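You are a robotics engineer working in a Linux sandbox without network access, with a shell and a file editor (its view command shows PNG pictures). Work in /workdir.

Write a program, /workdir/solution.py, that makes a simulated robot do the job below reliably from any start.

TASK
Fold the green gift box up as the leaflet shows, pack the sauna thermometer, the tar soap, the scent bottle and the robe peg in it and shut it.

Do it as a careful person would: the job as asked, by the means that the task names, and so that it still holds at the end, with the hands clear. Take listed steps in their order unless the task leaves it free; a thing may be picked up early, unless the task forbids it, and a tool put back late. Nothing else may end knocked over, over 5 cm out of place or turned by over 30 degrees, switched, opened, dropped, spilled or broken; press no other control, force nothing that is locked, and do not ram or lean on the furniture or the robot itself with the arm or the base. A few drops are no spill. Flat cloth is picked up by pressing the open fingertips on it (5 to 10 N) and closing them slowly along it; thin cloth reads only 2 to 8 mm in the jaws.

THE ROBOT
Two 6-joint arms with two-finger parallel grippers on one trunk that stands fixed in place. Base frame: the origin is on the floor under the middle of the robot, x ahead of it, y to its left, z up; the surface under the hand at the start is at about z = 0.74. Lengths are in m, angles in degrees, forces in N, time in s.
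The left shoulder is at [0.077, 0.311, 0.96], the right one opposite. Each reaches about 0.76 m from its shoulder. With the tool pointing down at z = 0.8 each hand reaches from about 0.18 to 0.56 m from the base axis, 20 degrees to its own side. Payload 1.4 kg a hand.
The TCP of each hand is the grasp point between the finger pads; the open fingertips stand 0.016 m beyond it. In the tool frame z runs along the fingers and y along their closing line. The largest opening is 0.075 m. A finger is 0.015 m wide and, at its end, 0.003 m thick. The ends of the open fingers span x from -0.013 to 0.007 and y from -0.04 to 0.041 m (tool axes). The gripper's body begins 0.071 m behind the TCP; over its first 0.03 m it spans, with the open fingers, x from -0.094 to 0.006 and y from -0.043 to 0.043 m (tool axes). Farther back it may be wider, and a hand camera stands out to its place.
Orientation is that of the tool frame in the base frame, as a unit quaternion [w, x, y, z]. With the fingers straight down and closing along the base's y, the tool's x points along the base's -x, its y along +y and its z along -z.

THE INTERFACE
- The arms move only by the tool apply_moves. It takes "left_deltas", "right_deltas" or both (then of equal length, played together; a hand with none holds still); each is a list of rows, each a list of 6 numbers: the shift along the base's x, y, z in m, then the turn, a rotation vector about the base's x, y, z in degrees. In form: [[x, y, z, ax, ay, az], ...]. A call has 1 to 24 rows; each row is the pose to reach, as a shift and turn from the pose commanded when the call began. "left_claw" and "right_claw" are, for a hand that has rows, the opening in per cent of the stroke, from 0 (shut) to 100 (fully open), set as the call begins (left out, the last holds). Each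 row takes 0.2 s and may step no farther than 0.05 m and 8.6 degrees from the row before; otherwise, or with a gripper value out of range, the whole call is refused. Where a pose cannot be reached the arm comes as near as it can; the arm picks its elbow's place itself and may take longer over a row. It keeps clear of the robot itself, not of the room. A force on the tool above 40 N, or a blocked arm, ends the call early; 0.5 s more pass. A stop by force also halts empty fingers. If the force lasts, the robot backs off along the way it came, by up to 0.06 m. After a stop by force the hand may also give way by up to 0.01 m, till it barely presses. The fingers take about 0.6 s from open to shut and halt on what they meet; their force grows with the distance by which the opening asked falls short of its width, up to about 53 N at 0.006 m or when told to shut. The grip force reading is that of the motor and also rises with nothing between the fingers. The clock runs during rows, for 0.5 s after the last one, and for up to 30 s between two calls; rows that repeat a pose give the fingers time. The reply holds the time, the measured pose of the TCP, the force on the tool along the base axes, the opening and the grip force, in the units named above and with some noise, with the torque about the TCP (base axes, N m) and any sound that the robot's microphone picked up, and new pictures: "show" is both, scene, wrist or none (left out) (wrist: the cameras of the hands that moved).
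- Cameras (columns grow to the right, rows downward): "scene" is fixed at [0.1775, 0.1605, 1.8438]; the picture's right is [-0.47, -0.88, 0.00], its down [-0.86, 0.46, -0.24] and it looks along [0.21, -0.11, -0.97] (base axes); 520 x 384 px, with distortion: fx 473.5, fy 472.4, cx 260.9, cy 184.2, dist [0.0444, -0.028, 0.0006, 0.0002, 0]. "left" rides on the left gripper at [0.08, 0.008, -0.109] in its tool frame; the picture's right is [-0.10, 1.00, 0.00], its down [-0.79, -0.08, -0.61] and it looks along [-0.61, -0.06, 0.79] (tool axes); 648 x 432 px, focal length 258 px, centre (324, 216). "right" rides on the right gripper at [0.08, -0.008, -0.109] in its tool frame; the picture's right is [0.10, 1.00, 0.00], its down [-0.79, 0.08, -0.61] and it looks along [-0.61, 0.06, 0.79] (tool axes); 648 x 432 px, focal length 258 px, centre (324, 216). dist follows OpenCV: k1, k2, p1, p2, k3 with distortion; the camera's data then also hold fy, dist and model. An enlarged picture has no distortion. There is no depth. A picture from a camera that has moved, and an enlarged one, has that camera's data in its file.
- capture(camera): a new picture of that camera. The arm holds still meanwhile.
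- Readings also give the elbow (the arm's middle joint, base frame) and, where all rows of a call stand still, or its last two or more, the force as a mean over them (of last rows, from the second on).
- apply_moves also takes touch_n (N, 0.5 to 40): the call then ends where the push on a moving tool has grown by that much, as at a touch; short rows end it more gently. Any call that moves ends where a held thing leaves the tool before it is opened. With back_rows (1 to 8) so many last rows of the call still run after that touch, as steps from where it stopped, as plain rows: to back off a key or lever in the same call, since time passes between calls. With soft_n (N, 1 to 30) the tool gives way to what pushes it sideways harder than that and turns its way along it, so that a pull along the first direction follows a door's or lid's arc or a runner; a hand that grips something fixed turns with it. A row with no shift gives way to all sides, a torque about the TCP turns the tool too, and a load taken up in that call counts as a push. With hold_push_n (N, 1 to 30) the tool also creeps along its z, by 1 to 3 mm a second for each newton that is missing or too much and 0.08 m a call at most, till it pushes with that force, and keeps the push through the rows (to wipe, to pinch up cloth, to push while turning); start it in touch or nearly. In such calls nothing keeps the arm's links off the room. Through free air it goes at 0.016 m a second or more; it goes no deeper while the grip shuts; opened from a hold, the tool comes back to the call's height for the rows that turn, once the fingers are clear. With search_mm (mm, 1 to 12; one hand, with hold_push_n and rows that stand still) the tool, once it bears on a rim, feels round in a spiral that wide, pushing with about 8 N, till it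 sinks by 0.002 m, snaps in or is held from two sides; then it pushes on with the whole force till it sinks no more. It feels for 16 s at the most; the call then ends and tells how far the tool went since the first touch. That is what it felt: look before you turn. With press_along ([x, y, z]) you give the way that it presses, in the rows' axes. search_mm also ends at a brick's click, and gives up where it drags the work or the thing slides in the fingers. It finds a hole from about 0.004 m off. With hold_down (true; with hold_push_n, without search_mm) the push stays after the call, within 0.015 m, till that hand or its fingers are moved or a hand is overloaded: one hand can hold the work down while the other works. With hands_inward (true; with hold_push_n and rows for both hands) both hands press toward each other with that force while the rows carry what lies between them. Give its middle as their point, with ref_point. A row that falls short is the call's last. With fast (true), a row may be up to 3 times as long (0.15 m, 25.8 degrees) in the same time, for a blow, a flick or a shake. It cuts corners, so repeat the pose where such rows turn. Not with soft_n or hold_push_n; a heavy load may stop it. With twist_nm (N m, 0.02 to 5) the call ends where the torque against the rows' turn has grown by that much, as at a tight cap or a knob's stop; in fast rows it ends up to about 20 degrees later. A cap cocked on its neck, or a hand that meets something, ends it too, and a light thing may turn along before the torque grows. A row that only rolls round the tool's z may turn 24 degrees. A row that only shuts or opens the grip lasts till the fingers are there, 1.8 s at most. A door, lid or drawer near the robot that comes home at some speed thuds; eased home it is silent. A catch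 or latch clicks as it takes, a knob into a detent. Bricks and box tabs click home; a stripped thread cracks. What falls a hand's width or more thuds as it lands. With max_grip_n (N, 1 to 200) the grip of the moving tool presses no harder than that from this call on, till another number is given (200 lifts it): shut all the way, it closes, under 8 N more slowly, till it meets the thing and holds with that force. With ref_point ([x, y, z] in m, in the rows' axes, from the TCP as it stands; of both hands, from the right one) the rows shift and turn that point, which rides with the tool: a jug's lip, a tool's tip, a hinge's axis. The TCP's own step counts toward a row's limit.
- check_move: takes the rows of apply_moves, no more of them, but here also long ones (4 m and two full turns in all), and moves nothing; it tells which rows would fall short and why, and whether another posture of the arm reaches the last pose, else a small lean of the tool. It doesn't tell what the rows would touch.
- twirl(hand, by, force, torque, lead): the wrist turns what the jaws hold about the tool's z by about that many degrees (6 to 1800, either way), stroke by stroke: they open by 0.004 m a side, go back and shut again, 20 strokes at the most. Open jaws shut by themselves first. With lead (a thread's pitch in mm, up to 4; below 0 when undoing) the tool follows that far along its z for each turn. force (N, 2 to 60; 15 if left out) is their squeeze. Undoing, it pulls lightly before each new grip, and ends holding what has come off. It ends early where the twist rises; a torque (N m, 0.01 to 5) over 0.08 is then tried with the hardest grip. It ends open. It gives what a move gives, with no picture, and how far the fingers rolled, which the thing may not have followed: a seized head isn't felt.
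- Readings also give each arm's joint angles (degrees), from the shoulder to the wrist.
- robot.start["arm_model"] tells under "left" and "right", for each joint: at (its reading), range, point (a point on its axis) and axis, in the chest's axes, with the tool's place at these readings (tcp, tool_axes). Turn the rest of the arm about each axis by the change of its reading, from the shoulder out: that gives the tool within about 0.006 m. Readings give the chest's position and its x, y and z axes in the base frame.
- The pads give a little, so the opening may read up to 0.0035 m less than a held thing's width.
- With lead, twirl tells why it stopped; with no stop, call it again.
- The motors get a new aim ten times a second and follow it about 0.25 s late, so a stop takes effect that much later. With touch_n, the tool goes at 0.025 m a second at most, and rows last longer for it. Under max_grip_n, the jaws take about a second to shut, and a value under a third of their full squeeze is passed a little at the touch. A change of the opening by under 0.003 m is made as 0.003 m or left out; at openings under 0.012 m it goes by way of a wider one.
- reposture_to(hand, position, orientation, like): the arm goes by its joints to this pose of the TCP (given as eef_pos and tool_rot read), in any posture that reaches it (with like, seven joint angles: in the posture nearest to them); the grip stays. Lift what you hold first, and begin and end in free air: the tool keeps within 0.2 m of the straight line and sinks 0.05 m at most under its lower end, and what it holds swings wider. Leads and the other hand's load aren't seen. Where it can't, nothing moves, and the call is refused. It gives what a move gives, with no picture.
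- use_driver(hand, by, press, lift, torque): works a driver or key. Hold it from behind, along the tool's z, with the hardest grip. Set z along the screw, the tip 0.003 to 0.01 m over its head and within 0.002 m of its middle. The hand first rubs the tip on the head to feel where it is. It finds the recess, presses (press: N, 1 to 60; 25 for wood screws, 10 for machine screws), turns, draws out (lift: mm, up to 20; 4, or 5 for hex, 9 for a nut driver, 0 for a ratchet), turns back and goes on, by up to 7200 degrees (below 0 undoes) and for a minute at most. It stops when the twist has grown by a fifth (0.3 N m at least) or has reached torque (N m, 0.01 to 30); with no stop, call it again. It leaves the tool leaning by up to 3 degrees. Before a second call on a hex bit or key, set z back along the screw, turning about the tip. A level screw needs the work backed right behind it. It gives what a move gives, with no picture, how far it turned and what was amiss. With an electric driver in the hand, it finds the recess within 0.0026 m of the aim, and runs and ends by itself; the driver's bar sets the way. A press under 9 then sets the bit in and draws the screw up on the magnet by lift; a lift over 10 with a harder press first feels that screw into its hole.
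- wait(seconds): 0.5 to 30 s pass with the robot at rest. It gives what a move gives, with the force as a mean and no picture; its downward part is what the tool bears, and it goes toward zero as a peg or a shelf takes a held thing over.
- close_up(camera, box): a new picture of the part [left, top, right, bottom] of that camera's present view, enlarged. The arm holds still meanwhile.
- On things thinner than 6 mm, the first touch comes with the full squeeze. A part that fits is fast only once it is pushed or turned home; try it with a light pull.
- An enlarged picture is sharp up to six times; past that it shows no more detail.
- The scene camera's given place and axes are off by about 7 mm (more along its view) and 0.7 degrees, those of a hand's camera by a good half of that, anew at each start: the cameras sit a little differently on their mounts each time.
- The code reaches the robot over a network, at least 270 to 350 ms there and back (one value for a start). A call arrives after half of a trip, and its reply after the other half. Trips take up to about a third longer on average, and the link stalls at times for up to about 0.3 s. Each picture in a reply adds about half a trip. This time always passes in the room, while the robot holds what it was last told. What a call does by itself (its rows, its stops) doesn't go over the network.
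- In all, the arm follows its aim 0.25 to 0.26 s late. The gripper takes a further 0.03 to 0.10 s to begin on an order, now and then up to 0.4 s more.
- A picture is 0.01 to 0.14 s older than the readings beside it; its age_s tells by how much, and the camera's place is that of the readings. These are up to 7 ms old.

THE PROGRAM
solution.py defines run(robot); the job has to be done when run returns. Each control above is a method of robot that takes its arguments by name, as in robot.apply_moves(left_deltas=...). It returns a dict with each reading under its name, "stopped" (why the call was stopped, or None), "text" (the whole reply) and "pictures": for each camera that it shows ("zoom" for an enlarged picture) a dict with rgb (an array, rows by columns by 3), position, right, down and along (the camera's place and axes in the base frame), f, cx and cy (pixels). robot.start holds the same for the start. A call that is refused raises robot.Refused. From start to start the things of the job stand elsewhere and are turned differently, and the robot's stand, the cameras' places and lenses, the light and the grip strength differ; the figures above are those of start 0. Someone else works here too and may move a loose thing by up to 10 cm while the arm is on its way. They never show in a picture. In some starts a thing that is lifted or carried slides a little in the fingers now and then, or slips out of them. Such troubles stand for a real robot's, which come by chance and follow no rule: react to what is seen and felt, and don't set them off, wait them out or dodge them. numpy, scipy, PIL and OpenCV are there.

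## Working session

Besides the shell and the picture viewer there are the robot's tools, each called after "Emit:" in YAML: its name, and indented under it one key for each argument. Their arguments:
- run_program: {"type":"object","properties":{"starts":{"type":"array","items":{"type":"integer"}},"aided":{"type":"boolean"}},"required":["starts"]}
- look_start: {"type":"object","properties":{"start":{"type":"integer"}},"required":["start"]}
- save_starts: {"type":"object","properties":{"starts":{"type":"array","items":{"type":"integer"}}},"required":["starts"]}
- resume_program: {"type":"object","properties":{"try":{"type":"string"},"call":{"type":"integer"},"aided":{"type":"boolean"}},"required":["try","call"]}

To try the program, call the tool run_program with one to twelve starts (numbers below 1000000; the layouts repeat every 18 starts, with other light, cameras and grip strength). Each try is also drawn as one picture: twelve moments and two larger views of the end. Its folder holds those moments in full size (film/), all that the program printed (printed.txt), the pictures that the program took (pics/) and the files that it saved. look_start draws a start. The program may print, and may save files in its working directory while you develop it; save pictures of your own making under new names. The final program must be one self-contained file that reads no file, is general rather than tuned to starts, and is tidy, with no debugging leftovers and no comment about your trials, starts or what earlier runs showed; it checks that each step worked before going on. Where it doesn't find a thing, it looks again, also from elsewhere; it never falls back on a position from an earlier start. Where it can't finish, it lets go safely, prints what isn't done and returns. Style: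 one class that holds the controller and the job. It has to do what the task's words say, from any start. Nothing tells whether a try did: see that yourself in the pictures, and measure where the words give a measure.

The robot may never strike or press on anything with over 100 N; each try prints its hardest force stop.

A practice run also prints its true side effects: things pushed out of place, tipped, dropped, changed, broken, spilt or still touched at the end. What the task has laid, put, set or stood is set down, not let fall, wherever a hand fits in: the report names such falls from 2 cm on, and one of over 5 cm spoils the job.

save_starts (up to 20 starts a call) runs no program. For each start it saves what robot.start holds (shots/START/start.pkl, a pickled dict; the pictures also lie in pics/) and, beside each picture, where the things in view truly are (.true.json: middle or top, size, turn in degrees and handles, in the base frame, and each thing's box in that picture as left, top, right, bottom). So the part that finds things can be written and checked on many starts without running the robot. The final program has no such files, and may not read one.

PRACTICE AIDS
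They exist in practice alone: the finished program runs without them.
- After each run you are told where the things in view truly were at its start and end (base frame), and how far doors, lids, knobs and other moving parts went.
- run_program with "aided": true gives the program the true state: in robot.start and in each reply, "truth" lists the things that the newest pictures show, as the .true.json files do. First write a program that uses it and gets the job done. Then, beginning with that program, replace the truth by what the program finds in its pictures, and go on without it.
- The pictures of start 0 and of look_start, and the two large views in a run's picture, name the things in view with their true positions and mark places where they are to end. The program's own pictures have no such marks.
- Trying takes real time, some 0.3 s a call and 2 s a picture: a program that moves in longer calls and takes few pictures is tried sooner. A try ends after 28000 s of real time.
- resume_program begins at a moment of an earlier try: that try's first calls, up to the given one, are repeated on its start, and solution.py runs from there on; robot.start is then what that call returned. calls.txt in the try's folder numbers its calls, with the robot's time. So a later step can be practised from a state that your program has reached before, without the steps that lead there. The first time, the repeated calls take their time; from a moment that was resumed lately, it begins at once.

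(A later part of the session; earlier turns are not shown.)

```bash
cd /workdir; cat src/10_head.py
```

```text
"""Folds the green gift box as its leaflet shows, packs four things in it and shuts it.

Lengths are in m, angles in degrees, forces in N. The job is planned for a blank whose lid lies to the
robot's right; for one that lies the other way round, the robot's readings and moves are mirrored.
The box frame has its origin on the table under the middle of the floor, y toward the lid and x toward
the robot. A hand's pose is that of the point between its fingertips.
"""
from collections import namedtuple
from contextlib import suppress
from functools import cache, partial
from itertools import chain, product, starmap
from types import SimpleNamespace

import cv2
import numpy as np
from scipy import ndimage
from scipy.optimize import least_squares

X, Y, Z = np.eye(3)
L, R = 'left', 'right'


def unit(v):
    return np.asarray(v, float) / np.linalg.norm(v)


def sincos(angle):
    return np.sin(np.radians(angle)), np.cos(np.radians(angle))


def rotation(rotvec):
    return cv2.Rodrigues(np.radians(np.asarray(rotvec, float)))[0]


def rotvec(matrix):
    return np.degrees(cv2.Rodrigues(np.ascontiguousarray(matrix[:3, :3]))[0].ravel())


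def pose(turn=np.eye(3), place=(0, 0, 0)):
    frame = np.eye(4)
    frame[:3, :3], frame[:3, 3] = turn, place
    return frame


def shift(x, y, z):
    return pose(place=(x, y, z))


def about(point, axis, angle):
    turn = rotation(axis * angle)
    return pose(turn, point - turn @ point)


def inverse(frame):
    return pose(frame[:3, :3].T, -frame[:3, :3].T @ frame[:3, 3])


def apply(frame, points):
    return np.asarray(points, float) @ frame[:3, :3].T + frame[:3, 3]


def blend(start, end, part):
    turn = rotation(rotvec(end @ inverse(start)) * part) @ start[:3, :3]
    return pose(turn, start[:3, 3] * (1 - part) + end[:3, 3] * part)


def apart(a, b):
    """The distance and the angle between two poses."""
    return np.linalg.norm(a[:3, 3] - b[:3, 3]), np.linalg.norm(rotvec(a @ inverse(b)))


def heading(vector):
    return np.degrees(np.arctan2(vector[1], vector[0]))


def on_table(x, y, yaw):
    return pose(rotation(Z * yaw), (x, y, TABLE))


def tool(place, yaw=0, tilt=0, toward=0):
    """Fingers down, turned by yaw, then tilted so that they point toward the given heading."""
    sin, cos = sincos(toward)
    return pose(rotation([sin * tilt, -cos * tilt, 0]) @ rotation(Z * yaw) @ np.diag([-1., 1, -1]), place)


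def pushing(frame, force, point=None, torque=0):
    """An aim for a hand: a pose with the wrench that the hand is to exert there."""
    lever = np.zeros(3) if point is None else point - frame[:3, 3]
    return frame, np.r_[force, np.cross(lever, force) + torque]


def lifted(frame, height):
    return shift(0, 0, height) @ frame


def to_block(points, low, high):
    """How far points lie outside a block."""
    outside = np.maximum(low - points, points - high)
    return np.linalg.norm(np.maximum(outside, 0), axis=-1) + np.minimum(outside.max(-1), 0)


def project(points):
    """Pixels of points that are given in a hand camera's frame."""
    return CENTRE + FOCAL * points[..., :2] / np.maximum(points[..., 2:], 1e-3)


def in_picture(pixels, border=2):
    return ((pixels > border) & (pixels < 2 * CENTRE - border)).all(-1)


def sample(image, pixels):
    spots = (pixels - .5).astype(np.float32).reshape(len(pixels), -1, 2)
    values = cv2.remap(image, spots, None, cv2.INTER_LINEAR, borderMode=cv2.BORDER_REPLICATE)
    return values.reshape(pixels.shape[:-1] + image.shape[2:])


def greenness(rgb):
    return (rgb[..., 1] - rgb[..., 0]) / (rgb[..., 1] + rgb[..., 0] + 12)


def warmth(rgb):
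    return (rgb[..., 0] - rgb[..., 2]) / (rgb[..., 0] + rgb[..., 2] + 12)


def cells(points):
    """Row and column of the table's cells at these places."""
    return tuple(np.round((np.asarray(points)[..., :2] - GRID[0, 0, :2]) / CELL).astype(int).clip(0, [249, 399]).T)


def blank_panels():
    """The blank's panels: parent, a point on the crease, the crease's axis and the outline."""
    def mirrored(outline):
        return [(-x, y) for x, y in outline][::-1]

    def whole(half):
        return half + mirrored(half)

    panels = {
        'floor': (None, (0, 0), X, whole([(101.5, -81.5), (101.5, 81.5)])),
        'front wall': ('floor', (0, -81.5), -X, whole([(103.6, -129.6), (103.6, -86), (101.5, -81.5)])),
        'wall top': ('front wall', (0, -129.6), -X, whole([(99.3, -136.3), (99.7, -129.6)])),
        'inner wall': ('wall top', (0, -136.3), -X,
                       whole([(39, -183), (41, -186), (72, -186), (74, -183), (96.5, -183), (99.3, -136.3)])),
        'back wall': ('floor', (0, 81.5), X, whole([(101.5, 81.5), (101.5, 129.7)])),
        'lid': ('back wall', (0, 129.7), X, whole([(97.7, 129.7), (97.7, 282.7)])),
        'flap': ('lid', (0, 282.7), X, whole([(92, 282.7), (80.5, 322.4)]))}
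    for sign, end, order in ((1, 'near ', list), (-1, 'far ', mirrored)):
        panels[end + 'side'] = ('floor', (101.5 * sign, 0), -Y * sign,
                                order([(101.5, -79), (150, -79), (150, 79), (101.5, 79)]))
        panels[end + 'front ear'] = (end + 'side', (0, -78.2), -X, order(
            [(105.2, -138.6), (138.4, -138.6), (148.2, -119.5), (148.2, -79), (105.2, -79)]))
        panels[end + 'back ear'] = (end + 'side', (0, 78.2), X, order(
            [(105, 79), (148.2, 79), (148.2, 114.5), (138, 133.7), (105, 133.7)]))
        panels[end + 'wing'] = ('lid', (97.2 * sign, 0), -Y * sign, order(
            [(97.7, 136.3), (105, 137.5), (113, 142.5), (121, 151), (129, 163.5), (137.2, 179.5),
             (137.2, 261), (97.7, 276)]))
    return {name: SimpleNamespace(parent=parent, pivot=np.r_[np.divide(pivot, 1000), CARD / 2], axis=axis,
                                  outline=np.divide(outline, 1000))
            for name, (parent, pivot, axis, outline) in panels.items()}


def panel_frames(angles):
    """Where each panel lies in the box frame with its creases folded by the given angles."""
    frames = {None: np.eye(4)}
    for name, panel in PANELS.items():
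        frames[name] = frames[panel.parent] @ about(panel.pivot, panel.axis, angles.get(name, 0))
    return frames


def panel_rims():
    """Points along every panel's outline: the panel's number, the place and the direction."""
    rims = []
    for number, panel in enumerate(PANELS.values()):
        for start, end in zip(panel.outline, np.roll(panel.outline, -1, 0)):
            count = max(1, int(np.linalg.norm(end - start) / .003))
            rims += [(number, np.r_[start + (end - start) * (index + .5) / count, 0], np.r_[unit(end - start), 0])
                     for index in range(count)]
    return map(np.array, zip(*rims))


def panel_polygons():
    """Each panel's face, and the quadrangles of its cut edges."""
    polygons = []
    for name, panel in PANELS.items():
        face = np.pad(panel.outline, ((0, 0), (0, 1)))
        edges = np.stack([face, np.roll(face, -1, 0)], 1)
        for other in PANELS.values():
            if other is panel or other.parent == name:
                edges = edges[np.abs(np.cross(edges - other.pivot, other.axis)[..., 2]).max(1) > .001]
        polygons.append((face, np.concatenate([edges, edges[:, ::-1] + Z * CARD], 1)))
    return polygons


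def tones(rgb):
    """Lightness and two hues, weighted for matching."""
    return np.stack([np.log(rgb.mean(-1) + 20), 4 * greenness(rgb), 2 * warmth(rgb)], -1).astype(np.float32)


def stencil(shape, middle, size):
    """A mask over SPOTS of a round (2) or square (12) shape, or of lettering; lengths are in mm."""
    if not isinstance(shape, str):
        return np.float32((((SPOTS - middle) * 2 / size) ** shape).sum(-1) < 1)
    text = cv2.putText(np.zeros((60, 400), np.uint8), shape, (10, 45), cv2.FONT_HERSHEY_SIMPLEX, 1, 1, 4)
    left, top, *extent = cv2.boundingRect(text)
    return sample(cv2.blur(np.float32(text), (3, 3)), ((SPOTS - middle) / size * [1, -1] + .5) * extent + [left, top])


def thing(width, grip, parts, dial=None):
    """A thing: the width and the spot (x, z) where it is gripped, its parts, and the middle of its dial.

    Each part has a shape, a middle and a size, its lowest and its highest level in mm, and a colour.
    """
    half = np.max([np.abs(middle) + np.divide(size, 2) for _, middle, size, *_ in parts], 0)
    return SimpleNamespace(width=width, grip=np.array([grip[0], 0, grip[1]]), radius=np.linalg.norm(half) / 1000,
                           top=max(part[4] for part in parts) / 1000, round=half[0] == half[1], dial=dial,
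                           parts=[(stencil(*part[:3]), *part[3:]) for part in parts])


def looks(model, eye, spacing):
    """How a thing on wood looks from an eye in its frame: an image, and points on it and round it.

    The image lies in the plane of the thing's top. Each point has its spot in the image and its place.
    """
    shadow = cv2.GaussianBlur(np.max([part[0] for part in model.parts], 0), (0, 0), 6)
    image, levels = np.zeros((*shadow.shape, 3), np.float32), np.zeros_like(shadow)
    for level in range(round(model.top * 1000) + 1):
        scale = (eye[2] - model.top) / (eye[2] - level / 1000)
        warp = np.c_[np.eye(2) * scale, (1 - scale) * (eye[:2] * 1000 - SPOTS[0, 0])]
        if level == 0:
            image += (1 - .5 * cv2.warpAffine(shadow, warp, shadow.shape))[..., None] * WOOD
        for mask, low, high, colour in model.parts:
            if low <= level <= high:
                mask = cv2.warpAffine(mask, warp, mask.shape)
                image += mask[..., None] * (np.float32(colour) * (1 if level == high else .72) - image)
                levels[mask > .5] = level + .1
    gaps, nearest = ndimage.distance_transform_edt(levels == 0, return_indices=True)
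    spots = np.arange(40000 // spacing ** 2)[:, None] * [.754878, .56984] % 1 * 199
    cell = tuple(spots[:, ::-1].round().astype(int).T)
    level = levels[tuple(nearest)][cell][:, None] / 1000
    places = eye[:2] + ((spots + SPOTS[0, 0]) / 1000 - eye[:2]) * (eye[2] - level) / (eye[2] - model.top)
    keep = gaps[cell] < 3 + spacing
    own = gaps[cell][keep] == 0
    return SimpleNamespace(image=tones(image), spots=spots[keep] + .5, points=np.c_[places, level][keep],
                           own=own, weights=np.float32(np.where(own | model.round, 1, .2)))


def hand_spheres():
    """Spheres (x, y, z, radius) that cover an open gripper and its camera."""
    fingers = [(x, side * (.0375 + radius), -depth, radius) for side in (1, -1)
               for depth, radius in ((.004, .002), (.02, .004), (.04, .008), (.06, .012))
               for x in np.linspace(.006 - radius, radius - .007 - 1.2 * depth, 2 + int(depth / .02))]
    body = [(x, y, -.095, .018) for x in np.linspace(-.085, -.012, 4) for y in np.linspace(-.042, .042, 4)]
    wrist = [(-.044, 0, z, .034) for z in (-.13, -.155, -.18)]
    camera = [(.085, y, -.13, .022) for y in (-.012, .012)] + [(x, 0, -.15, .012) for x in (0, .025, .05)]
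    return np.array(fingers + body + wrist + camera)


TABLE = 0.74
CARD = 0.003
WOOD = (160, 143, 118)
PANELS = blank_panels()
RIM_PANEL, RIM, RIM_WAY = panel_rims()
POLYGONS = panel_polygons()

SPOTS = np.stack(np.meshgrid(np.arange(200), np.arange(200)), -1) - 99.5
THINGS = {
    'sauna thermometer': thing(.052, (.006, .003), [(12, (0, 0), (98, 52), 0, 14, (165, 137, 115)),
                                                    (2, (-35, 0), (7, 7), 14, 14, (70, 55, 45)),
                                                    (2, (15, 0), (47, 47), 14, 23, (185, 160, 75)),
                                                    (2, (15, 0), (42, 42), 23, 23, (215, 215, 212)),
                                                    (2, (15, 0), (4, 4), 23, 23, (70, 70, 70))], (.015, 0)),
    'tar soap': thing(.045, (0, .007), [(12, (0, 0), (70, 45), 0, 24, (210, 200, 160)),
                                        (12, (0, 0), (66, 46), 0, 7, (75, 60, 52)),
                                        (12, (0, 0), (52, 46), 12, 19, (120, 110, 88)),
                                        (12, (0, -14.5), (70, 14), 24, 24, (60, 47, 42)),
                                        ('TAR', (-18, 7.5), (22, 15), 24, 24, (45, 40, 32)),
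                                        ('SOAP', (13, 7.5), (32, 15), 24, 24, (45, 40, 32)),
                                        ('80g', (0, -15), (21, 10), 24, 24, (200, 200, 195))]),
    'scent bottle': thing(.032, (-.007, .006), [(12, (34, 0), (21, 19), 3, 19, (55, 54, 54)),
                                                (12, (-11, 0), (65, 32), 0, 24, (85, 45, 30)),
                                                (12, (-11.5, 0), (47, 26), 24, 24, (210, 212, 208)),
                                                ('BIRCH', (-12, 3.5), (26, 10), 24, 24, (85, 115, 85))]),
    'robe peg': thing(.028, (0, .016), [(2, (0, 0), (42, 42), 0, 7, (78, 60, 50)),
                                        (2, (0, 0), (16, 16), 7, 19, (78, 60, 50)),
                                        (2, (0, 0), (29, 29), 19, 29, (100, 76, 62))])}

STROKE = 0.075
TIP = shift(0, 0, .016)
APEX = np.array([.0063, .0018, .0152])
SPHERES = hand_spheres()
MIRROR = np.diag([1., -1, 1, 1])
MOUNT = {L: pose(rotation([-28.43, -31.37, 91.74]), (.08, .008, -.1092))}
MOUNT[R] = MIRROR @ MOUNT[L] @ np.diag([-1., 1, 1, 1])
FOCAL, CENTRE = 257.6, np.array([324., 216.])
SIDE, OTHER = {L: 1, R: -1}, {L: R, R: L}
PLATFORM = np.array([[-.2, -.44, .8], [.16, .44, .85]])
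SHOULDER = {hand: np.array([.06, .3 * side, TABLE]) for hand, side in SIDE.items()}

# The joints: which readings they are, their give in degrees per N m (motor, and gears beyond the
# reading), their friction band and play, and their droop, in degrees.
JOINTS = [0, 1, 3, 4, 5, 6]
MOTOR_GIVE = np.degrees(1 / np.array([80, 80, 80, 10, 10, 10]))
GEAR_GIVE = np.array([.02, .02, .02, .7, .7, .7])
BAND = np.array([.25, .85, .45, .42, .45, .42])
PLAY = np.array([.15, .06, .04, .04, .07, .05])
DROOP = np.array([0, .15, 0, 0, 0, 0])

# An arm that is stretched farther than this follows badly and misreads its force.
LEAST_ELBOW = 30

# The leaflet as a block in its own frame (x through its thickness, y along its foot, z up its face), how
# far it leans back, and what it shows in rows across its face: the height, the colour and the places.
LEAFLET = np.array([[0, -.21, 0], [.1, .21, .3]])
LEAFLET_LEAN = pose(rotation(Y * 28))
LEAFLET_ROWS = [((-.006, 0), 'table', np.linspace(-.2, .2, 14)), ((0, .006), 'white', np.linspace(-.2, .2, 14)),
                ((0, .02), 'white', (-.204, -.19, .19, .204)), ((0, .02), 'table', (-.23, -.216, .216, .23)),
                ((0, .045), 'green', (-.11, -.1, .1, .11)), ((0, .13), 'green', (-.157, -.052, .052, .157)),
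                ((0, .21), 'green', (-.157, -.052, .052, .157)), ((0, .1), 'white', (-.204, -.1, 0, .1, .204))]

# The table from above: the cell size and each cell's place.
CELL = 0.004
GRID = np.stack(np.broadcast_arrays(np.arange(-.1, .9, CELL)[:, None], np.arange(-.8, .8, CELL), TABLE), -1)

# The left hand's stops (x, y, yaw, tilt) on a first and on a further survey of the table.
SURVEYS = (((.3, .35, -20, 10), (.36, .2, 0, 22), (.38, .45, 10, 16), (.2, .45, 0, 10), (.25, .45, 80, 10)),
           ((.25, .5, 100, 10), (.12, .58, 20, 10), (.45, .52, 20, 25), (.42, .3, -10, 30), (.35, .3, -60, 10),
            (.34, .14, -50, 10)))

# For each ear, the hand that folds it and that hand's pose on the way (ear's angle, yaw, tilt, toward).
EARS = {'near front ear': (L, [(-40, 50, 0, 0), (0, 66, 12, 0), (60, 70, 12, -50), (120, 70, 5, -90)]),
        'far front ear': (L, [(0, 20, 8, -50), (45, 50, 8, -70), (90, 80, 10, -60), (150, 85, 15, 0)]),
        'near back ear': (R, [(-40, -50, 0, 0), (0, -62, 12, 0), (60, -66, 12, 50), (120, -66, 5, 90)]),
        'far back ear': (R, [(0, -20, 8, 50), (45, -50, 8, 70), (90, -72, 10, 60), (150, -72, 15, 0)])}

# Where the box best lies for each part of the job (x, y, yaw), and how it is folded then.
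FRONT = ('front wall', 'wall top', 'inner wall')
CHAINS = ((FRONT[:1], FRONT[1:]), (['back wall'], ['lid']))
SIDES_UP = {'near side': 92, 'far side': 92}
TRAY = {**SIDES_UP, **dict.fromkeys([*FRONT, *EARS], 90)}
STATIONS = {'far side': ((.371, .029, 185), {}),
            'near side': ((.379, .046, 173), {'far side': 94, 'far front ear': -40, 'far back ear': -40}),
            'far ears': ((.38, .005, 180), {**SIDES_UP, **dict.fromkeys(EARS, -40)}),
            'near ears': ((.38, .005, 180), {**TRAY, **dict.fromkeys(FRONT, 0)}),
            'far wing': ((.35, .2, 180), TRAY),
            'near wing': ((.38, .23, 175), {**TRAY, 'far wing': 96}),
            'lid': ((.35, 0, 180), {**TRAY, 'far wing': 96, 'near wing': 96})}

# How each outer panel is folded: the station; the least and the wished angle at rest; the hand that nips it
# and the one that sweeps it over, each with its spot along the crease, its outer finger and its lean; that
# hand's first and last roll and its last push; and the other hand's spot, pose (yaw, tilt, toward) and force.
Edge = namedtuple('Edge', 'station rest nip sweep rolls push spot hold force')
EDGES = {
    'far side': Edge('far side', (84, 95), (L, -.045, 1, 0), (L, -.045, 1, -17), (8, 0), 17,
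                     (.02, .018), (-55, 33, 80), 20),
    'near side': Edge('near side', (84, 95), (R, .03, 1, 0), (L, -.01, -1, 10), (8, 22), 17,
                      (-.04, .02), (40, 33, 95), 20),
    'far wing': Edge('far wing', (93, 99), (L, .2, 1, 0), (L, .198, 1, -17), (8, 0), 6,
                     (.019, .258), (-62, 27, 80), 20),
    'near wing': Edge('near wing', (93, 97), (R, .2, 1, 0), (L, .195, -1, 20), (8, 22), 6,
                      (-.015, .26), (-10, 35, 78), 18),
    'flap': Edge('near wing', (42, 50), (R, 0, -1, 0), (R, 0, -1, 0), (12, 0), 4, (0, .185), (0, 35, -90), 18)}

# How far a panel is swept over, and where it then comes to rest.
SPRING_BACK = ((80, 102, 130, 153, 160, 172), (38, 53, 76, 89, 96, 104))

# Where each thing lies in the box (x, y), and how far off it may lie in each direction.
SLOTS = {'sauna thermometer': ((-.049, .002), (.012, .02)), 'tar soap': ((.012, .026), (.012, .013)),
         'scent bottle': ((.062, .002), (.013, .025)), 'robe peg': ((.012, -.037), (.02, .016))}
```

```bash
cd /workdir; cat src/20_arms.py
```

```text
class Unfinished(Exception):
    """A part of the job that can't be done."""


class BoxPacker:
    """The arms' controller, the seeing and the job."""

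    def __init__(self, robot):
        self.robot = robot
        self.reply = robot.start
        self.box = None
        self.angles = dict.fromkeys(PANELS, 0.)
        self.loose = []
        self.clicks = 0
        self.leaflet = None
        self.things = {}
        self.bare = np.zeros(GRID.shape[:2], bool)
        self.set_up_arms(mirrored=False)

    # ------------------------------------------------------------------ the arms' model

    def set_up_arms(self, mirrored):
        """Builds the arms' models from what the robot tells of itself."""
        start = self.robot.start
        self.mirrored = mirrored
        self.flip = MIRROR if mirrored else np.eye(4)
        chest = self.flip @ pose(np.array(start['chest axes']).T, start['chest position'])
        self.arms = {}
        for hand, name in zip((L, R), (R, L) if mirrored else (L, R)):
            model = start['arm_model'][name]
            points = apply(chest, np.array(model['point'])[JOINTS])
            axes = np.array([unit(chest[:3, :3] @ model['axis'][j]) for j in JOINTS]) * self.flip[1, 1]
            twists = np.zeros((6, 4, 4))
            twists[:, :3, :3] = np.cross(np.eye(3), axes[:, None])
            twists[:, :3, 3] = np.cross(points, axes)
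            left, _, right = np.linalg.svd(np.array(model['tool_axes']).T)
            self.arms[hand] = arm = SimpleNamespace(
                name=name, points=points, axes=axes, twists=twists, zero=np.array(model['at'])[JOINTS],
                limits=np.array(model['range'], float)[JOINTS], offset=np.zeros(6), base=np.eye(4), mount=MOUNT[hand],
                tcp=chest @ pose(left @ right, model['tcp']) @ self.flip,
                white=start['pictures'][name]['rgb'][350:420, 240:400].mean((0, 1)))
            arm.limits[2, 0] = LEAST_ELBOW
            arm.home = arm.zero
            arm.home = self.solve(hand, tool([.33, .25 * SIDE[hand], .88]))
        self.take_reply(self.reply)
        self.restart()

    def chain(self, hand, joints):
        """The TCP's pose, and each joint's place and axis, at these joint angles."""
        arm = self.arms[hand]
        sin, cos = sincos((joints - arm.zero)[:, None, None])
        frames = [np.eye(4)]
        for step in np.eye(4) + sin * arm.twists + (1 - cos) * arm.twists @ arm.twists:
            frames.append(frames[-1] @ step)
        frames = np.array(frames)
        points = (frames[1:, :3, :3] @ arm.points[..., None])[..., 0] + frames[1:, :3, 3]
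        return frames[6] @ arm.tcp, points, (frames[1:, :3, :3] @ arm.axes[..., None])[..., 0]

    def forward(self, hand, joints):
        return self.arms[hand].base @ self.chain(hand, joints)[0] @ TIP

    def solve(self, hand, goal, joints=None, spare=2, give=(.002, 12)):
        """The joint angles that bring the hand to a pose, or None; at a joint's limit it may be off by give."""
        arm = self.arms[hand]
        goal = inverse(arm.base) @ goal
        low, high = (arm.limits + arm.offset[:, None] + [spare, -spare]).T
        joints, step = arm.home if joints is None else joints, np.zeros(6)
        for _ in range(40):
            joints = np.clip(joints + step, low, high)
            tcp, points, axes = self.chain(hand, joints)
            tip = tcp @ TIP
            error = np.r_[goal[:3, 3] - tip[:3, 3], .04 * np.radians(rotvec(goal @ inverse(tip)))]
            slopes = np.c_[np.cross(axes, tip[:3, 3] - points), .04 * axes]
            while True:
                step = np.degrees(np.linalg.solve(slopes @ slopes.T + 5e-5 * np.eye(6), slopes @ error))
                blocked = (step > 0) & (joints >= high) | (step < 0) & (joints <= low)
                if not blocked.any():
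                    break
                slopes[blocked] = 0
            if np.abs(step).max() < .005:
                break
            step *= min(1, 20 / np.abs(step).max())
        return joints if np.less(apart(tip, goal), give).all() else None

    def loads(self, hand, joints, wrench):
        """The joints' torques under a wrench at the fingertips, and how far the hand's weight bends them."""
        tcp, points, axes = self.chain(hand, joints)
        torques = np.cross(axes, (tcp @ TIP)[:3, 3] - points) @ wrench[:3] + axes @ wrench[3:]
        lever = points[4] + apply(tcp, [-.044, 0, -.1]) - 2 * points[3]
        return torques, np.eye(6)[3] * GEAR_GIVE[3] * (axes[3] @ np.cross(lever, -6.87 * Z))

    def ahead(self, hand, joints, wrench, lean=0):
        """The joint angles to ask for, so that the soft arm comes to the given ones and exerts the wrench."""
        torques, sag = self.loads(hand, joints, wrench)
        return joints - self.arms[hand].offset + torques * (MOTOR_GIVE + GEAR_GIVE) + (BAND + PLAY) * lean - sag - DROOP

    def command(self, hand, *aim):
        return self.chain(hand, self.ahead(hand, *aim))[0]

    def posture(self, hand):
        """The joint angles as read, less their give, and the pose's small rest beyond the model."""
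        arm = self.arms[hand]
        torques, sag = self.loads(hand, arm.read_joints, arm.wrench)
        joints = arm.read_joints + sag - PLAY * arm.lean - GEAR_GIVE * torques
        return joints, inverse(self.chain(hand, arm.read_joints)[0]) @ arm.read

    def placed(self, hand, posture):
        """Where the TCP truly is in a posture."""
        arm = self.arms[hand]
        return arm.base @ self.chain(hand, posture[0] + arm.offset)[0] @ posture[1]

    def tip(self, hand):
        return self.placed(hand, self.posture(hand)) @ TIP

    def goal(self, hand):
        return self.forward(hand, self.arms[hand].joints)

    def body(self, hand, joints):
        """Spheres that cover the hand and the forearm."""
        tcp, points, _ = self.chain(hand, joints)
        links = np.r_[np.linspace(points[4], points[3], 3), np.linspace(points[3], points[2], 6)[1:]]
        return np.r_[np.c_[apply(tcp @ TIP, SPHERES[:, :3]), SPHERES[:, 3]], np.c_[links, np.full(8, .036)]]

    def off_platform(self, hand, joints):
        """How far a hand is from the robot's platform and from its own shoulder and upper arm."""
        centres, radii = np.split(self.body(hand, joints), [3], 1)
        shoulder = np.linalg.norm(centres - SHOULDER[hand] - Z * .19, axis=1) - .062
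        upper_arm = np.linspace(*self.chain(hand, joints)[1][1:3], 10)[:7]
        gaps = np.linalg.norm(centres[:, None] - upper_arm, axis=2).min(1) - .04
        gaps[len(SPHERES):] = np.inf
        return (np.min([to_block(centres, *PLATFORM), shoulder, gaps], 0) - radii[:, 0]).min()

    def off_leaflet(self, spheres):
        if self.leaflet is None:
            return 1
        return (to_block(apply(inverse(self.leaflet), spheres[:, :3]), *LEAFLET) - spheres[:, 3]).min()

    def clearance(self, hand, joints):
        return min(self.off_platform(hand, joints), self.off_leaflet(self.body(hand, joints)))

    def leeway(self, hand, goal):
        """How much room a hand has at a pose, or -1 if it can't get there."""
        joints = self.solve(hand, goal, spare=5, give=(.002, .1))
        return -1 if joints is None or joints[2] > 152 else self.clearance(hand, joints)

    def reaches(self, hand, goal, room=.012):
        return self.leeway(hand, goal) > room

    # ------------------------------------------------------------------ moving

    def take_reply(self, reply):
        """Notes the readings and the clicks of a reply."""
        self.reply = reply
        self.clicks += reply.get('text', '').count('click')
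        for arm in self.arms.values():
            real, *vector = unit(reply[arm.name + '_tool_rot'])
            turn = rotation(unit(vector) * 2 * heading([real, np.linalg.norm(vector)]))
            arm.read = self.flip @ pose(turn, reply[arm.name + '_eef_pos']) @ self.flip
            arm.read_joints = np.array(reply[arm.name + '_joint angles'])[JOINTS]
            arm.width = reply[arm.name + '_grip_width']

    def restart(self):
        """Takes the measured poses for the commanded ones, as the robot does after a stop."""
        for hand, arm in self.arms.items():
            arm.asked, arm.wrench, arm.lean = arm.read, np.zeros(6), np.zeros(6)
            arm.joints = self.posture(hand)[0] + arm.offset

    def anchor(self, hand):
        """Makes the commanded pose known again by asking for it outright."""
        arm = self.arms[hand]
        asked = self.command(hand, arm.joints, np.zeros(6), arm.lean)
        real = self.flip @ asked @ self.flip
        turn = rotvec(real)
        sin, cos = sincos(np.linalg.norm(turn) / 2)
        try:
            self.take_reply(self.robot.reposture_to(
                hand=arm.name, position=real[:3, 3].tolist(), orientation=[cos, *(sin * unit(turn)).tolist()],
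                like=self.reply[arm.name + '_joint angles']))
            arm.asked = arm.read if self.reply['stopped'] else asked
        except self.robot.Refused:
            pass

    def deltas(self, hand, frames):
        arm = self.arms[hand]
        first = self.flip @ arm.asked @ self.flip
        rows = [self.flip @ frame @ self.flip for frame in frames]
        return [np.r_[row[:3, 3] - first[:3, 3], rotvec(row @ inverse(first))].tolist() for row in rows]

    def move(self, ways, jaws=None, grip=None, step=.015, turn=6, ramp=6, hold=0, by_joints=False):
        """Moves hands together through their lists of aims, each a pose or a pose with a wrench.

        jaws gives the openings and grip the squeeze. A row is at most step long, turns by turn and
        changes the force by ramp; hold rows stand still at the end.
        """
        paths = {hand: [(self.arms[hand].joints, self.arms[hand].wrench)] for hand in ways}
        for index in range(max(map(len, ways.values()))):
            legs, count = {}, 1
            for hand, way in ways.items():
                aim = way[min(index, len(way) - 1)]
                end, wrench = aim if isinstance(aim, tuple) else (aim, np.zeros(6))
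                joints, before = paths[hand][-1]
                start = self.forward(hand, joints)
                distance, angle = apart(start, end)
                count = max(count, distance / step, angle / turn, np.linalg.norm(wrench - before) / ramp)
                legs[hand] = joints, start, end, before, wrench
            count = int(np.ceil(count - .01))
            for hand, (first, start, end, before, wrench) in legs.items():
                last = self.solve(hand, end) if by_joints else first
                for part in np.arange(1, count + 1) / count:
                    if not by_joints:
                        last = self.solve(hand, blend(start, end, part), last, give=(.004, 15))
                    if last is None:
                        raise RuntimeError(f'a pose is out of the {self.arms[hand].name} hand\'s reach')
                    joints = first + (last - first) * part if by_joints else last
                    paths[hand].append((joints, before + (wrench - before) * part))
        options = {self.arms[hand].name + '_claw': float(np.clip(100 * width / STROKE, 0, 100))
                   for hand, width in (jaws or {}).items()}
        if grip:
            options['max_grip_n'] = grip
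        self.send({hand: path[1:] + path[-1:] * hold for hand, path in paths.items()}, options)

    def send(self, paths, options):
        """Plays paths of joint angles and wrenches on the robot; a stop raises a RuntimeError."""
        rows = {hand: [self.arms[hand].asked] for hand in paths}
        for points in zip(*paths.values()):
            ahead = {}
            for hand, (joints, wrench) in zip(paths, points):
                arm = self.arms[hand]
                arm.lean = np.clip(arm.lean + (joints - arm.joints) / .25, -1, 1)
                arm.joints, arm.wrench = joints, wrench
                ahead[hand] = self.command(hand, joints, wrench, arm.lean)
            count = 1 + int(np.max([np.divide(apart(rows[hand][-1], ahead[hand]), (.048, 8.3)) for hand in rows]))
            for hand, row in rows.items():
                row += [blend(row[-1], ahead[hand], part / count) for part in range(1, count + 1)]
        total = len(rows[hand]) - 1
        for part in np.array_split(np.arange(total) + 1, -(-total // 24)):
            for hand, row in rows.items():
                arm = self.arms[hand]
                options[arm.name + '_deltas'] = self.deltas(hand, [row[index] for index in part])
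                arm.asked = row[part[-1]]
            self.take_reply(self.robot.apply_moves(**options))
            if self.reply['stopped'] or 'out of reach' in self.reply['text']:
                self.restart()
                raise RuntimeError(self.reply['stopped'] or 'a hand fell short of its pose')

    def go(self, hand, *aims, jaw=None, **options):
        self.move({hand: aims}, None if jaw is None else {hand: jaw}, **options)

    def raised(self, hand, frame, height):
        """The pose lifted to this height over the table, or as far toward it as the arm reaches."""
        for part in (1, .7, .4):
            higher = lifted(frame, max(0, TABLE + height - frame[2, 3]) * part)
            if self.solve(hand, higher) is not None:
                return higher
        return frame

    def route(self, hand, goal, height, aside, count):
        """Poses that lead a hand to its goal at a height, clear of the leaflet and the platform."""
        way = [self.raised(hand, end, height) for end in (self.goal(hand), goal)]
        first, last = (self.solve(hand, end) for end in way)
        if first is None or last is None:
            raise RuntimeError(f'a pose is out of the {self.arms[hand].name} hand\'s reach')
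        room = min(.03, self.clearance(hand, first), self.clearance(hand, last)) - .004
        for joints in np.linspace(first, last, count)[1:-1]:
            stop = self.raised(hand, shift(0, aside * SIDE[hand], 0) @ self.forward(hand, joints), height)
            inward = unit((SHOULDER[hand] - stop[:3, 3]) * [1, 1, 0])
            detours = [shift(*inward * far + Z * up) @ stop for up in (0, .04, .08)
                       for far in (0, .02, -.02, .04, -.04, .06, .08, .1, .13, .16)]
            free = next((detour for detour in detours if self.reaches(hand, detour, room)), None)
            way.insert(-1, max(detours, key=partial(self.leeway, hand)) if free is None else free)
        return way + [goal]

    def between(self, *poses):
        """The gap between the left and the right arm at these poses."""
        joints = list(map(self.solve, SIDE, poses))
        if any(part is None for part in joints):
            return 0
        left, right = map(self.body, SIDE, joints)
        return (np.linalg.norm(left[:, None, :3] - right[:, :3], axis=2) - left[:, 3:] - right[:, 3]).min()

    def headroom(self):
        """How high a hand must be to pass over the front panels."""
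        end = apply(panel_frames(self.angles)['inner wall'], [0, -.186, 0])
        return end[2] + .035 * (self.angles['front wall'] > 35)

    def travel(self, goals, jaws=None, height=.09, **options):
        """Takes hands to their poses over everything that lies on the table, and round each other."""
        height = max(height, self.headroom())
        count = max(6, *(int(apart(self.goal(hand), goal)[0] / .05) for hand, goal in goals.items()))
        for aside in (0, .025, .05):
            routes = {hand: self.route(hand, goal, height, aside, count) for hand, goal in goals.items()}
            if len(routes) < 2 or min(map(self.between, routes[L][1:-2], routes[R][1:-2])) > .025:
                break
        self.move(routes, jaws, **{'grip': 200, 'step': .04, 'turn': 7.5, 'by_joints': True, **options})

    @staticmethod
    def rest(hand):
        return tool([.3, .42 * SIDE[hand], .93])

    def park(self, *hands):
        self.travel({hand: self.rest(hand) for hand in hands})

    def let_go(self):
        """Opens both hands a little, draws them back and makes their poses known again."""
        for opening in (.02, 0, 0):
            free = []
            for hand, arm in self.arms.items():
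                with suppress(RuntimeError):
                    self.go(hand, self.goal(hand), jaw=arm.width + opening, grip=200, hold=1)
                with suppress(RuntimeError):
                    back = self.goal(hand) @ shift(0, 0, -.03)
                    self.go(hand, back, self.raised(hand, back, .11), step=.02)
                    free.append(hand)
            if len(free) == 2:
                with suppress(RuntimeError):
                    for hand in free:
                        self.anchor(hand)
                    return self.park(L, R)

    def wait(self, seconds):
        self.take_reply(self.robot.wait(seconds=seconds))

    def photo(self, hand, level=0):
        """A picture from a hand's camera of what lies at a level over the table, white-balanced on the grey gripper."""
        arm = self.arms[hand]
        rgb = self.straightened(hand, self.robot.capture(camera=arm.name)['pictures'][arm.name])
        return SimpleNamespace(hand=hand, rgb=rgb, posture=self.posture(hand), width=arm.width, level=level)

    def straightened(self, hand, picture):
        white = self.arms[hand].white
        rgb = picture['rgb'] * (white[1] / white)
        return np.ascontiguousarray(rgb[:, ::-1] if self.mirrored else rgb, np.float32)

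    def camera(self, photo):
        return lifted(self.placed(photo.hand, photo.posture), -photo.level) @ self.arms[photo.hand].mount
```

```bash
cd /workdir; cat src/40_handle.py; cat src/70_job.py src/90_run.py
```

```text
    # ------------------------------------------------------------------ placing the box

    def over_box(self, place, yaw=0, tilt=0, toward=0):
        """A hand's pose at a place in the box frame; the turns count from the box's far side."""
        return self.box @ tool(place, yaw + 180, tilt, toward + 180)

    def outermost_aims(self, station):
        """The hands and their aims that need the most room at a station."""
        for name, recipe in EDGES.items():
            if recipe.station == station:
                nip, sweep = self.crease(name, *recipe.nip[1:]), self.crease(name, *recipe.sweep[1:])
                yield from ((recipe.nip[0], self.pad(nip, -1, -.018, CARD, .065, roll, (0, -22))) for roll in (3, -26))
                yield recipe.sweep[0], self.pad(sweep, 1, sweep.length + .008, 0, STROKE, recipe.rolls[0], (0, -1))
                yield OTHER[recipe.sweep[0]], pushing(self.holding(recipe), -Z * recipe.force)
        for name, (hand, _) in EARS.items():
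            if name.split()[0] + ' ears' == station:
                yield hand, self.at_ear(name, -45, gap=.022)
                yield from ((hand, self.at_ear(name, angle)) for angle in (-15, 0, 30, 90, 150))
                yield OTHER[hand], pushing(self.steadying(OTHER[hand]), -Z * 15)

    def lack_of_room(self, hand, aim):
        """How much room a hand lacks at an aim: to the leaflet, to the platform or in its own joints."""
        joints = self.solve(hand, aim[0], spare=3)
        if joints is None:
            return .05
        return max(.012 - self.off_leaflet(self.body(hand, joints)),
                   1.5 * (.02 - self.off_platform(hand, self.ahead(hand, joints, aim[1]))),
                   (joints[2] - 150) / 500, (45 - joints[2]) / 1000,
                   (apart(self.forward(hand, joints), aim[0])[1] - 6) / 1000)

    def plan_station(self, station):
        """The pose nearest to the wished one at which the box rests on the table and the hands have room."""
        (wish, angles), now = STATIONS[station], self.box
        frames = panel_frames(angles)
        corners = np.vstack([apply(frames[name], face) for name, (face, _) in zip(PANELS, POLYGONS)])
        props = [(x, y, 0) for x, y in (*product((-.08, .08), (-.07, .07)), (0, .2), (0, -.17))]
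        changes = (np.array(list(np.ndindex(31, 21, 9))) - [22, 10, 4]) * [.005, .015, 4]
        costs = ((changes / (.01, .03, 4)) ** 2).sum(1)
        best, least = None, np.inf
        for cost, change in zip(np.sort(costs), changes[np.argsort(costs)]):
            self.box = on_table(*wish + change)
            lacks = chain([.022 - self.room[cells(apply(self.box, props))].min(),
                           .008 - self.off_leaflet(np.pad(apply(self.box, corners), ((0, 0), (0, 1))))],
                          starmap(self.lack_of_room, self.outermost_aims(station)))
            while cost < least and (lack := next(lacks, None)) is not None:
                cost += (max(lack, 0) / .0015) ** 2
            if cost < least:
                best, least = self.box, cost
        self.box = now
        return best

    def plan_slide(self, hand, end):
        """A pose in the box frame at which a hand can slide the flat blank to its end pose, or None."""
        halfway = blend(self.box, end, .5)
        spots = (.26, .22, .17) if hand == R else (-.04,) if self.angles['front wall'] > 10 else (-.15, -.1, -.04)
        for tilt, y, x in product((0, 20, 35), spots, (0, -.05, .05)):
            place = apply(halfway, [x, y, CARD + .007 * sincos(tilt)[0]])
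            yaw = heading(place - SHOULDER[hand])
            touch = inverse(halfway) @ tool(place, yaw, tilt, yaw)
            if all(self.reaches(hand, box @ touch, .025) and self.room[cells((box @ touch)[:3, 3])] > .015
                   for box in (self.box, end)):
                return touch
        return None

    def slide_blank(self, target):
        """Slides the flat blank toward a pose under the shut fingertips, of both hands if they reach."""
        distance, angle = apart(self.box, target)
        most = min(1.2, .13 / (distance + .004 * angle))
        for hands, part in product(((L, R), (L,), (R,)), (most, most / 2, most / 4)):
            end = blend(self.box, target, part)
            touches = {hand: self.plan_slide(hand, end) for hand in hands}
            if all(touch is not None for touch in touches.values()):
                break
        else:
            raise RuntimeError('no hand can slide the box')
        starts, ends = ({hand: box @ touch for hand, touch in touches.items()} for box in (self.box, end))
        shifts = {hand: (ends[hand] - starts[hand])[:3, 3] for hand in hands}
        longest = np.linalg.norm(list(shifts.values()), axis=1).max()
        presses = {hand: -Z * (2 + 4 * np.linalg.norm(shifts[hand]) / longest) for hand in hands}
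        forces = {hand: presses[hand] + 3.2 * shifts[hand] / longest for hand in hands}
        self.approach(starts, dict.fromkeys(hands, 0))
        self.move({hand: [lifted(starts[hand], .004), pushing(starts[hand], presses[hand])] for hand in hands},
                  step=.02, ramp=3)
        stops = [blend(self.box, end, part) for part in (0, .25, .5, .75, 1)]
        self.move({hand: [pushing(stop @ touches[hand], forces[hand]) for stop in stops] for hand in hands},
                  step=.008, turn=3, hold=1)
        self.box = blend(self.box, end, .8)
        self.move({hand: [pushing(aim, presses[hand]), aim, self.raised(hand, aim, .07)] for hand, aim in ends.items()},
                  step=.02)

    def wall_grip(self, name, *where):
        """A hand's pose astride a wall that stands."""
        sin, cos = sincos(self.angles[name])
        return self.pad(self.crease(name, *where), 1, .024 * cos / sin - .003 * (name == 'front wall'), .024, 0, 0)[0]

    def shift_box(self, target):
        """Slides the box toward a pose, by one of its walls where a hand can grip one."""
        sides = [name for name in SIDES_UP if self.angles[name] > 70]
        walls = ['front wall'] if self.angles['inner wall'] > 75 else sides
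        for part, lean, hand, wall, along, finger in product((1, .5, .25), (0, 17, -17), SIDE, walls,
                                                             (0, -.045, .045), (1, -1)):
            start, end = self.wall_grip(wall, along, finger, lean), blend(self.box, target, part)
            stops = [blend(self.box, end, part) @ inverse(self.box) @ start for part in (0, .33, .67, 1)]
            if all(self.reaches(hand, lifted(stop, up), .005) for stop in stops[::3] for up in (0, .04)):
                break
        else:
            return self.slide_blank(target)
        self.approach({hand: start}, {hand: .03})
        self.go(hand, start)
        self.go(hand, start, jaw=0, grip=25, hold=2)
        self.go(hand, *stops, step=.015, turn=3, hold=1)
        self.box = end
        self.go(hand, stops[-1], stops[-1], jaw=.028, grip=200, hold=2)
        self.go(hand, self.raised(hand, stops[-1], .08), step=.02)

    def place_box(self, station):
        target = self.stations[station]
        self.achieve(None, partial(self.shift_box, target),
                     lambda: np.less(apart(self.box, target), (.006, 2.5)).all(), tries=8)

    def approach(self, aims, jaws):
        """Brings hands over their aims at the box; a hand with no aim goes aside."""
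        height = max(.07, self.headroom())
        self.travel({hand: self.raised(hand, aims[hand], height) if hand in aims else self.rest(hand)
                     for hand in SIDE}, jaws, hold=1)
        self.check_box(next(iter(aims)))

    # ------------------------------------------------------------------ handling the things

    def packed(self, name):
        """Whether a thing lies between the walls of the folded box."""
        x, y, _ = apply(inverse(self.box), self.things[name][:3, 3])
        return abs(x) < .08 and abs(y) < .055 and self.angles['inner wall'] > 60

    def free_room(self, name):
        """For each cell, how much room the thing would have there."""
        room = np.minimum(self.room, ndimage.distance_transform_edt(1 - self.footprint(self.box, self.angles)) * CELL)
        for other, place in self.things.items():
            if other != name:
                room = np.minimum(room, np.linalg.norm(GRID - place[:3, 3], axis=2) - THINGS[other].radius)
        return room - THINGS[name].radius

    def plan_carry(self, name, targets, lift, tilts):
        """The best hand, its pose in the thing's frame, the thing's goal and the lift, or None."""
        model, place, plans = THINGS[name], self.things[name], []
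        for tilt, yaw, hand in product(tilts, range(0, 360, 30 if model.round else 180), SIDE):
            def reachable(frame):
                return all(self.reaches(hand, lifted(frame @ grip, up)) for up in (0, lift))

            grip = tool(model.grip + Z * .007 * abs(sincos(tilt)[0]), yaw, tilt, yaw)
            if np.linalg.norm(place[:3, 3] - SHOULDER[hand]) < .62 and reachable(place):
                twist = np.abs(self.solve(hand, place @ grip) - self.arms[hand].home)[5] / 400
                for cost, spot, turn in targets(hand):
                    goal = pose(rotation(Z * (turn - yaw)), spot)
                    if reachable(goal):
                        plans.append((cost + abs(tilt) / 100 + twist, hand, grip, goal, lift))
                        break
        return min(plans, key=lambda plan: plan[0])[1:] if plans else None

    def plan_pull(self, name):
        """The hand, and its pose on top of a thing that no hand can grip."""
        top = apply(self.things[name], THINGS[name].grip * [2, 0, 0] + Z * THINGS[name].top)
        for tilt, hand, turn in product((20, 0, -20, 30, -35, 40, 50), SIDE, (0, -25, 25, -50, 50)):
            yaw = heading(top - SHOULDER[hand]) + turn
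            touch = tool(top, yaw, tilt, yaw) @ shift(-.007 * np.sign(tilt), 0, 0)
            if self.reaches(hand, touch, 0) and self.reaches(hand, lifted(touch, .04), 0):
                return hand, inverse(self.things[name]) @ touch, None, .04
        raise Unfinished(f'the {name} lies out of reach')

    def pull(self, name, hand, touch):
        """Draws a thing nearer under the shut fingertips."""
        start = self.things[name][:3, 3]
        room = self.free_room(name)

        def cost(end):
            squeeze = np.maximum(.01 - room[cells(np.linspace(start, end, 8)[2:])], 0)
            return abs(np.linalg.norm(end - SHOULDER[hand]) - .42) + 4 * squeeze.mean() + 4 * squeeze[-1]

        ends = [start + rotation(Z * turn) @ X * far for turn in range(0, 360, 15) for far in (.06, .1, .14, .18)]
        ends = sorted(ends, key=cost)
        end = next((end for end in ends if self.reaches(hand, shift(*end - start) @ touch, 0)), start)
        aim, drag = shift(*end - start) @ touch, 1.5 * unit(end - start + Z * 1e-4)
        self.go(hand, lifted(touch, .006), touch, pushing(touch, -4 * Z), jaw=0, ramp=2)
        self.go(hand, pushing(touch, drag - 4 * Z), pushing(aim, drag - 4 * Z), aim, lifted(aim, .04), step=.01)
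        self.things[name] = shift(*end - start) @ self.things[name]

    def carry(self, name, hand, grip, goal, lift):
        """Grips a thing under a hand, lifts it and sets it down at its goal."""
        model, start = THINGS[name], self.things[name] @ grip
        opening = model.width + (.012 if self.packed(name) else .026)
        self.go(hand, lifted(start, .03), start, jaw=opening, step=.008, hold=1)
        if self.tip(hand)[2, 3] > start[2, 3] + .007:
            self.go(hand, lifted(start, .04))
            raise RuntimeError(f'a finger has come down on the {name}')
        self.go(hand, start, jaw=0, grip=25, hold=3)
        if abs(self.arms[hand].width - model.width) > .007:
            raise RuntimeError(f'the {name} is not in the fingers')
        grip = lifted(grip, self.tip(hand)[2, 3] - start[2, 3])
        end = goal @ grip
        self.go(hand, lifted(start, lift))
        self.travel({hand: lifted(end, lift)}, height=end[2, 3] - TABLE + lift, grip=None, step=.025, hold=2)
        self.things[name] = goal
        self.set_down(hand, shift(*-self.slip(name, hand, grip)) @ end)

    def slip(self, name, hand, grip):
        """How far a held thing is seen to be from where the fingers should hold it."""
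        due = self.tip(hand) @ inverse(grip)
        score, seen = self.refine(name, self.photo(hand, due[2, 3] - TABLE), np.r_[due[:2, 3], heading(due[:, 0])])
        return np.r_[seen[:2] - due[:2, 3], 0] * (score > .58)

    def set_down(self, hand, end):
        """Lowers a held thing till it stands, a little aside if it meets something on the way, and lets it go."""
        for aside in ((0, 0), (0, -.005), (0, .005), (.005, 0), (-.005, 0), (0, 0)):
            spot = shift(*self.box[:3, :2] @ aside) @ end
            self.go(hand, lifted(spot, .033), lifted(spot, .008), step=.012, hold=1)
            if self.tip(hand)[2, 3] < end[2, 3] + .017:
                break
            self.go(hand, lifted(spot, .033))
        self.go(hand, pushing(spot, -2 * Z), step=.004, hold=1)
        self.go(hand, spot, jaw=self.arms[hand].width + .009, grip=200, hold=2)
        self.go(hand, lifted(spot, .03), self.raised(hand, spot, .08), step=.012)

    def parking(self, name, hand):
        """Free spots off the box's way for a thing: the cost, the place and the hand's yaw there."""
        reach = np.linalg.norm(GRID - SHOULDER[hand], axis=2)
        cost = (np.linalg.norm(GRID - self.things[name][:3, 3], axis=2) / 4 + 3 * np.maximum(reach - .42, 0)
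                + 8 * np.maximum(.05 - self.free_room(name), 0) + 9 * (reach < .27)
                + 9 * ((GRID[..., 0] < .29) & (np.abs(GRID[..., 1]) < .53))
                + 20 * np.maximum(THINGS[name].radius + .055 - self.aside, 0))[::5, ::5].ravel()
        places = GRID[::5, ::5].reshape(-1, 3)
        return [(cost[index], places[index], heading(places[index] - SHOULDER[hand]))
                for index in np.argsort(cost)[:25]]

    def hover(self, name, hand, grip, lift):
        """Brings a hand down over a thing by stages; tells whether the thing still lies as it was planned for."""
        planned = self.things[name]
        for height in (.09, .045):
            over = self.raised(hand, self.things[name] @ grip, height)
            self.travel({hand: over, OTHER[hand]: self.rest(OTHER[hand])}, {hand: STROKE}, hold=2)
            self.look_at(name, hand)
            if (np.greater(apart(planned, self.things[name]), (.02, 15)).any()
                    or any(self.solve(hand, lifted(self.things[name] @ grip, up)) is None for up in (0, lift))):
                return False
        return True

    def bring(self, name, slot=None):
        """Takes a thing to its slot, else to a free spot, else draws it nearer; it is looked at before and after."""
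        for _ in range(4):
            spots = cache(partial(self.parking, name))
            hand, grip, goal, lift = (slot and self.plan_carry(name, slot, .066, (0, 15))
                                      or self.plan_carry(name, spots, .042, (0, -15, 15, 30, -30, 40))
                                      or self.plan_pull(name))
            if self.hover(name, hand, grip, lift):
                break
        else:
            raise RuntimeError(f'the {name} is seen in another place each time')
        if goal is None:
            self.attempt(partial(self.pull, name, hand, self.things[name] @ grip))
        else:
            self.attempt(partial(self.carry, name, hand, grip, goal, lift))
        self.travel({hand: self.raised(hand, self.things[name] @ grip, .12)}, {hand: STROKE}, hold=2)
        self.look_at(name, hand)

    def look_at(self, name, hand):
        """Notes where a thing lies that should be under a hand."""
        place, over = self.find_thing(name, [self.photo(hand)], self.things[name][:3, 3]), self.goal(hand)
        if place is None:
            self.search([name])
            self.travel({hand: over, OTHER[hand]: self.rest(OTHER[hand])}, {hand: STROKE})
        else:
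            self.things[name] = place

    def clear_table(self):
        """Moves the things aside that lie where the box will be worked on."""
        stops = [self.box, *self.stations.values()]
        used = sum(self.footprint(blend(start, end, part), angles) for part in (.25, .5, .75, 1)
                   for start, end, (_, angles) in zip(stops, stops[1:], STATIONS.values()))
        self.aside = ndimage.distance_transform_edt(used == 0) * CELL

        def margin(name):
            return self.aside[cells(self.things[name][:3, 3])] - THINGS[name].radius

        for name in sorted(THINGS, key=margin, reverse=True):
            self.achieve(f'the {name} is in the way', partial(self.bring, name), lambda: margin(name) > .035,
                         tries=6, look=False)

    def pack(self, name):
        """Lays a thing in its place in the box."""
        spot, leeway = SLOTS[name]

        def slot(hand):
            yaw = heading(-self.box[:, 0]) - (0 if THINGS[name].round else 90 * SIDE[hand])
            return [(0, apply(self.box, [*spot, CARD]), yaw)]

        def done():
            place = inverse(self.box) @ self.things[name]
            askew = 0 if THINGS[name].round else abs(place[0, 0])
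            return (np.abs(place[:2, 3] - spot) < leeway).all() and askew < .3

        self.loose = []
        self.achieve(None, partial(self.bring, name, slot), done, tries=6)
        if not self.packed(name):
            raise Unfinished(f'the {name} is not in the box')

    # ------------------------------------------------------------------ the job

    def attempt(self, act):
        """Does something, and lets go if it goes wrong; tells whether it went well."""
        try:
            act()
            return True
        except RuntimeError as trouble:
            self.note(trouble)
            self.let_go()
            return False

    def insist(self, act):
        """Does something, and begins anew if it goes wrong."""
        if not any(self.attempt(act) for _ in range(3)):
            raise Unfinished('the arms are hindered')

    def achieve(self, failure, act, done, tries=5, look=True):
        """Acts and looks again till something is done; with no failure named, the job goes on without it."""
        for _ in range(tries):
            if done():
                return
            self.attempt(act)
            if look:
                self.insist(self.observe)
        if failure and not done():
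            raise Unfinished(failure)

    def note(self, trouble):
        print('Trying again:', trouble)

    def locate_blank(self):
        """Finds the blank and the leaflet roughly; gives the photos that show them."""
        for further in (False, True, False):
            survey = self.survey(further)
            self.box = self.find_blank(survey)
            if self.box is not None:
                self.leaflet = self.find_leaflet(survey)
                return survey
        raise Unfinished('the flat box is nowhere to be seen')

    def look_around(self):
        """Finds the blank, calibrates the arms on it, and maps the table."""
        survey = self.locate_blank()
        if self.box[1, 1] > 0:
            self.leaflet = None
            self.set_up_arms(mirrored=True)
            self.let_go()
            survey = self.locate_blank()
        chance = np.random.default_rng(0)
        for last in (False, False, True):
            self.park(L, R)
            photos = [photo for hand in SIDE for photo in self.blank_photos(hand, 10, chance)]
            agreeing = [self.calibrate(photos, most) for most in (60, 30, 8)]
            if agreeing[-1] >= 17 or last:
                break
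            survey = self.locate_blank()
        self.first_box, self.leaflet = self.box, self.find_leaflet(survey)
        self.map_table(survey + photos)
        self.search(list(THINGS), survey)
        self.stations = {station: self.plan_station(station) for station in STATIONS}

    def steps(self):
        """The job's steps in their order, each under the words that tell what it does."""
        return {'find the box and the things': self.look_around,
                'make room on the table': self.clear_table,
                'look at the blank again': self.observe,
                **{f'fold up the {name}': partial(self.fold_edge, name) for name in ('far side', 'near side')},
                **{f'fold in the {end} ears': partial(self.fold_ears, end) for end in ('far', 'near')},
                'roll and lock the front wall': self.fold_front,
                **{f'fold up the {name}': partial(self.fold_edge, name) for name in ('far wing', 'near wing', 'flap')},
                'bring the box into reach of both hands': partial(self.place_box, 'lid'),
                **{f'pack the {name}': partial(self.pack, name) for name in THINGS},
                'shut the lid': self.close_lid,
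                'press the front wall level': self.press_front,
                'take the hands away': partial(self.park, L, R)}

    def run(self):
        """Does the steps in turn; where one can't be done, lets go and tells what is left."""
        steps = self.steps()
        try:
            for words in list(steps):
                self.insist(steps[words])
                del steps[words]
        except Exception as trouble:
            with suppress(self.robot.Refused):
                self.let_go()
            print(f'The job is not finished: {trouble}. Still to do: {"; ".join(steps)}.')


def run(robot):
    BoxPacker(robot).run()
```

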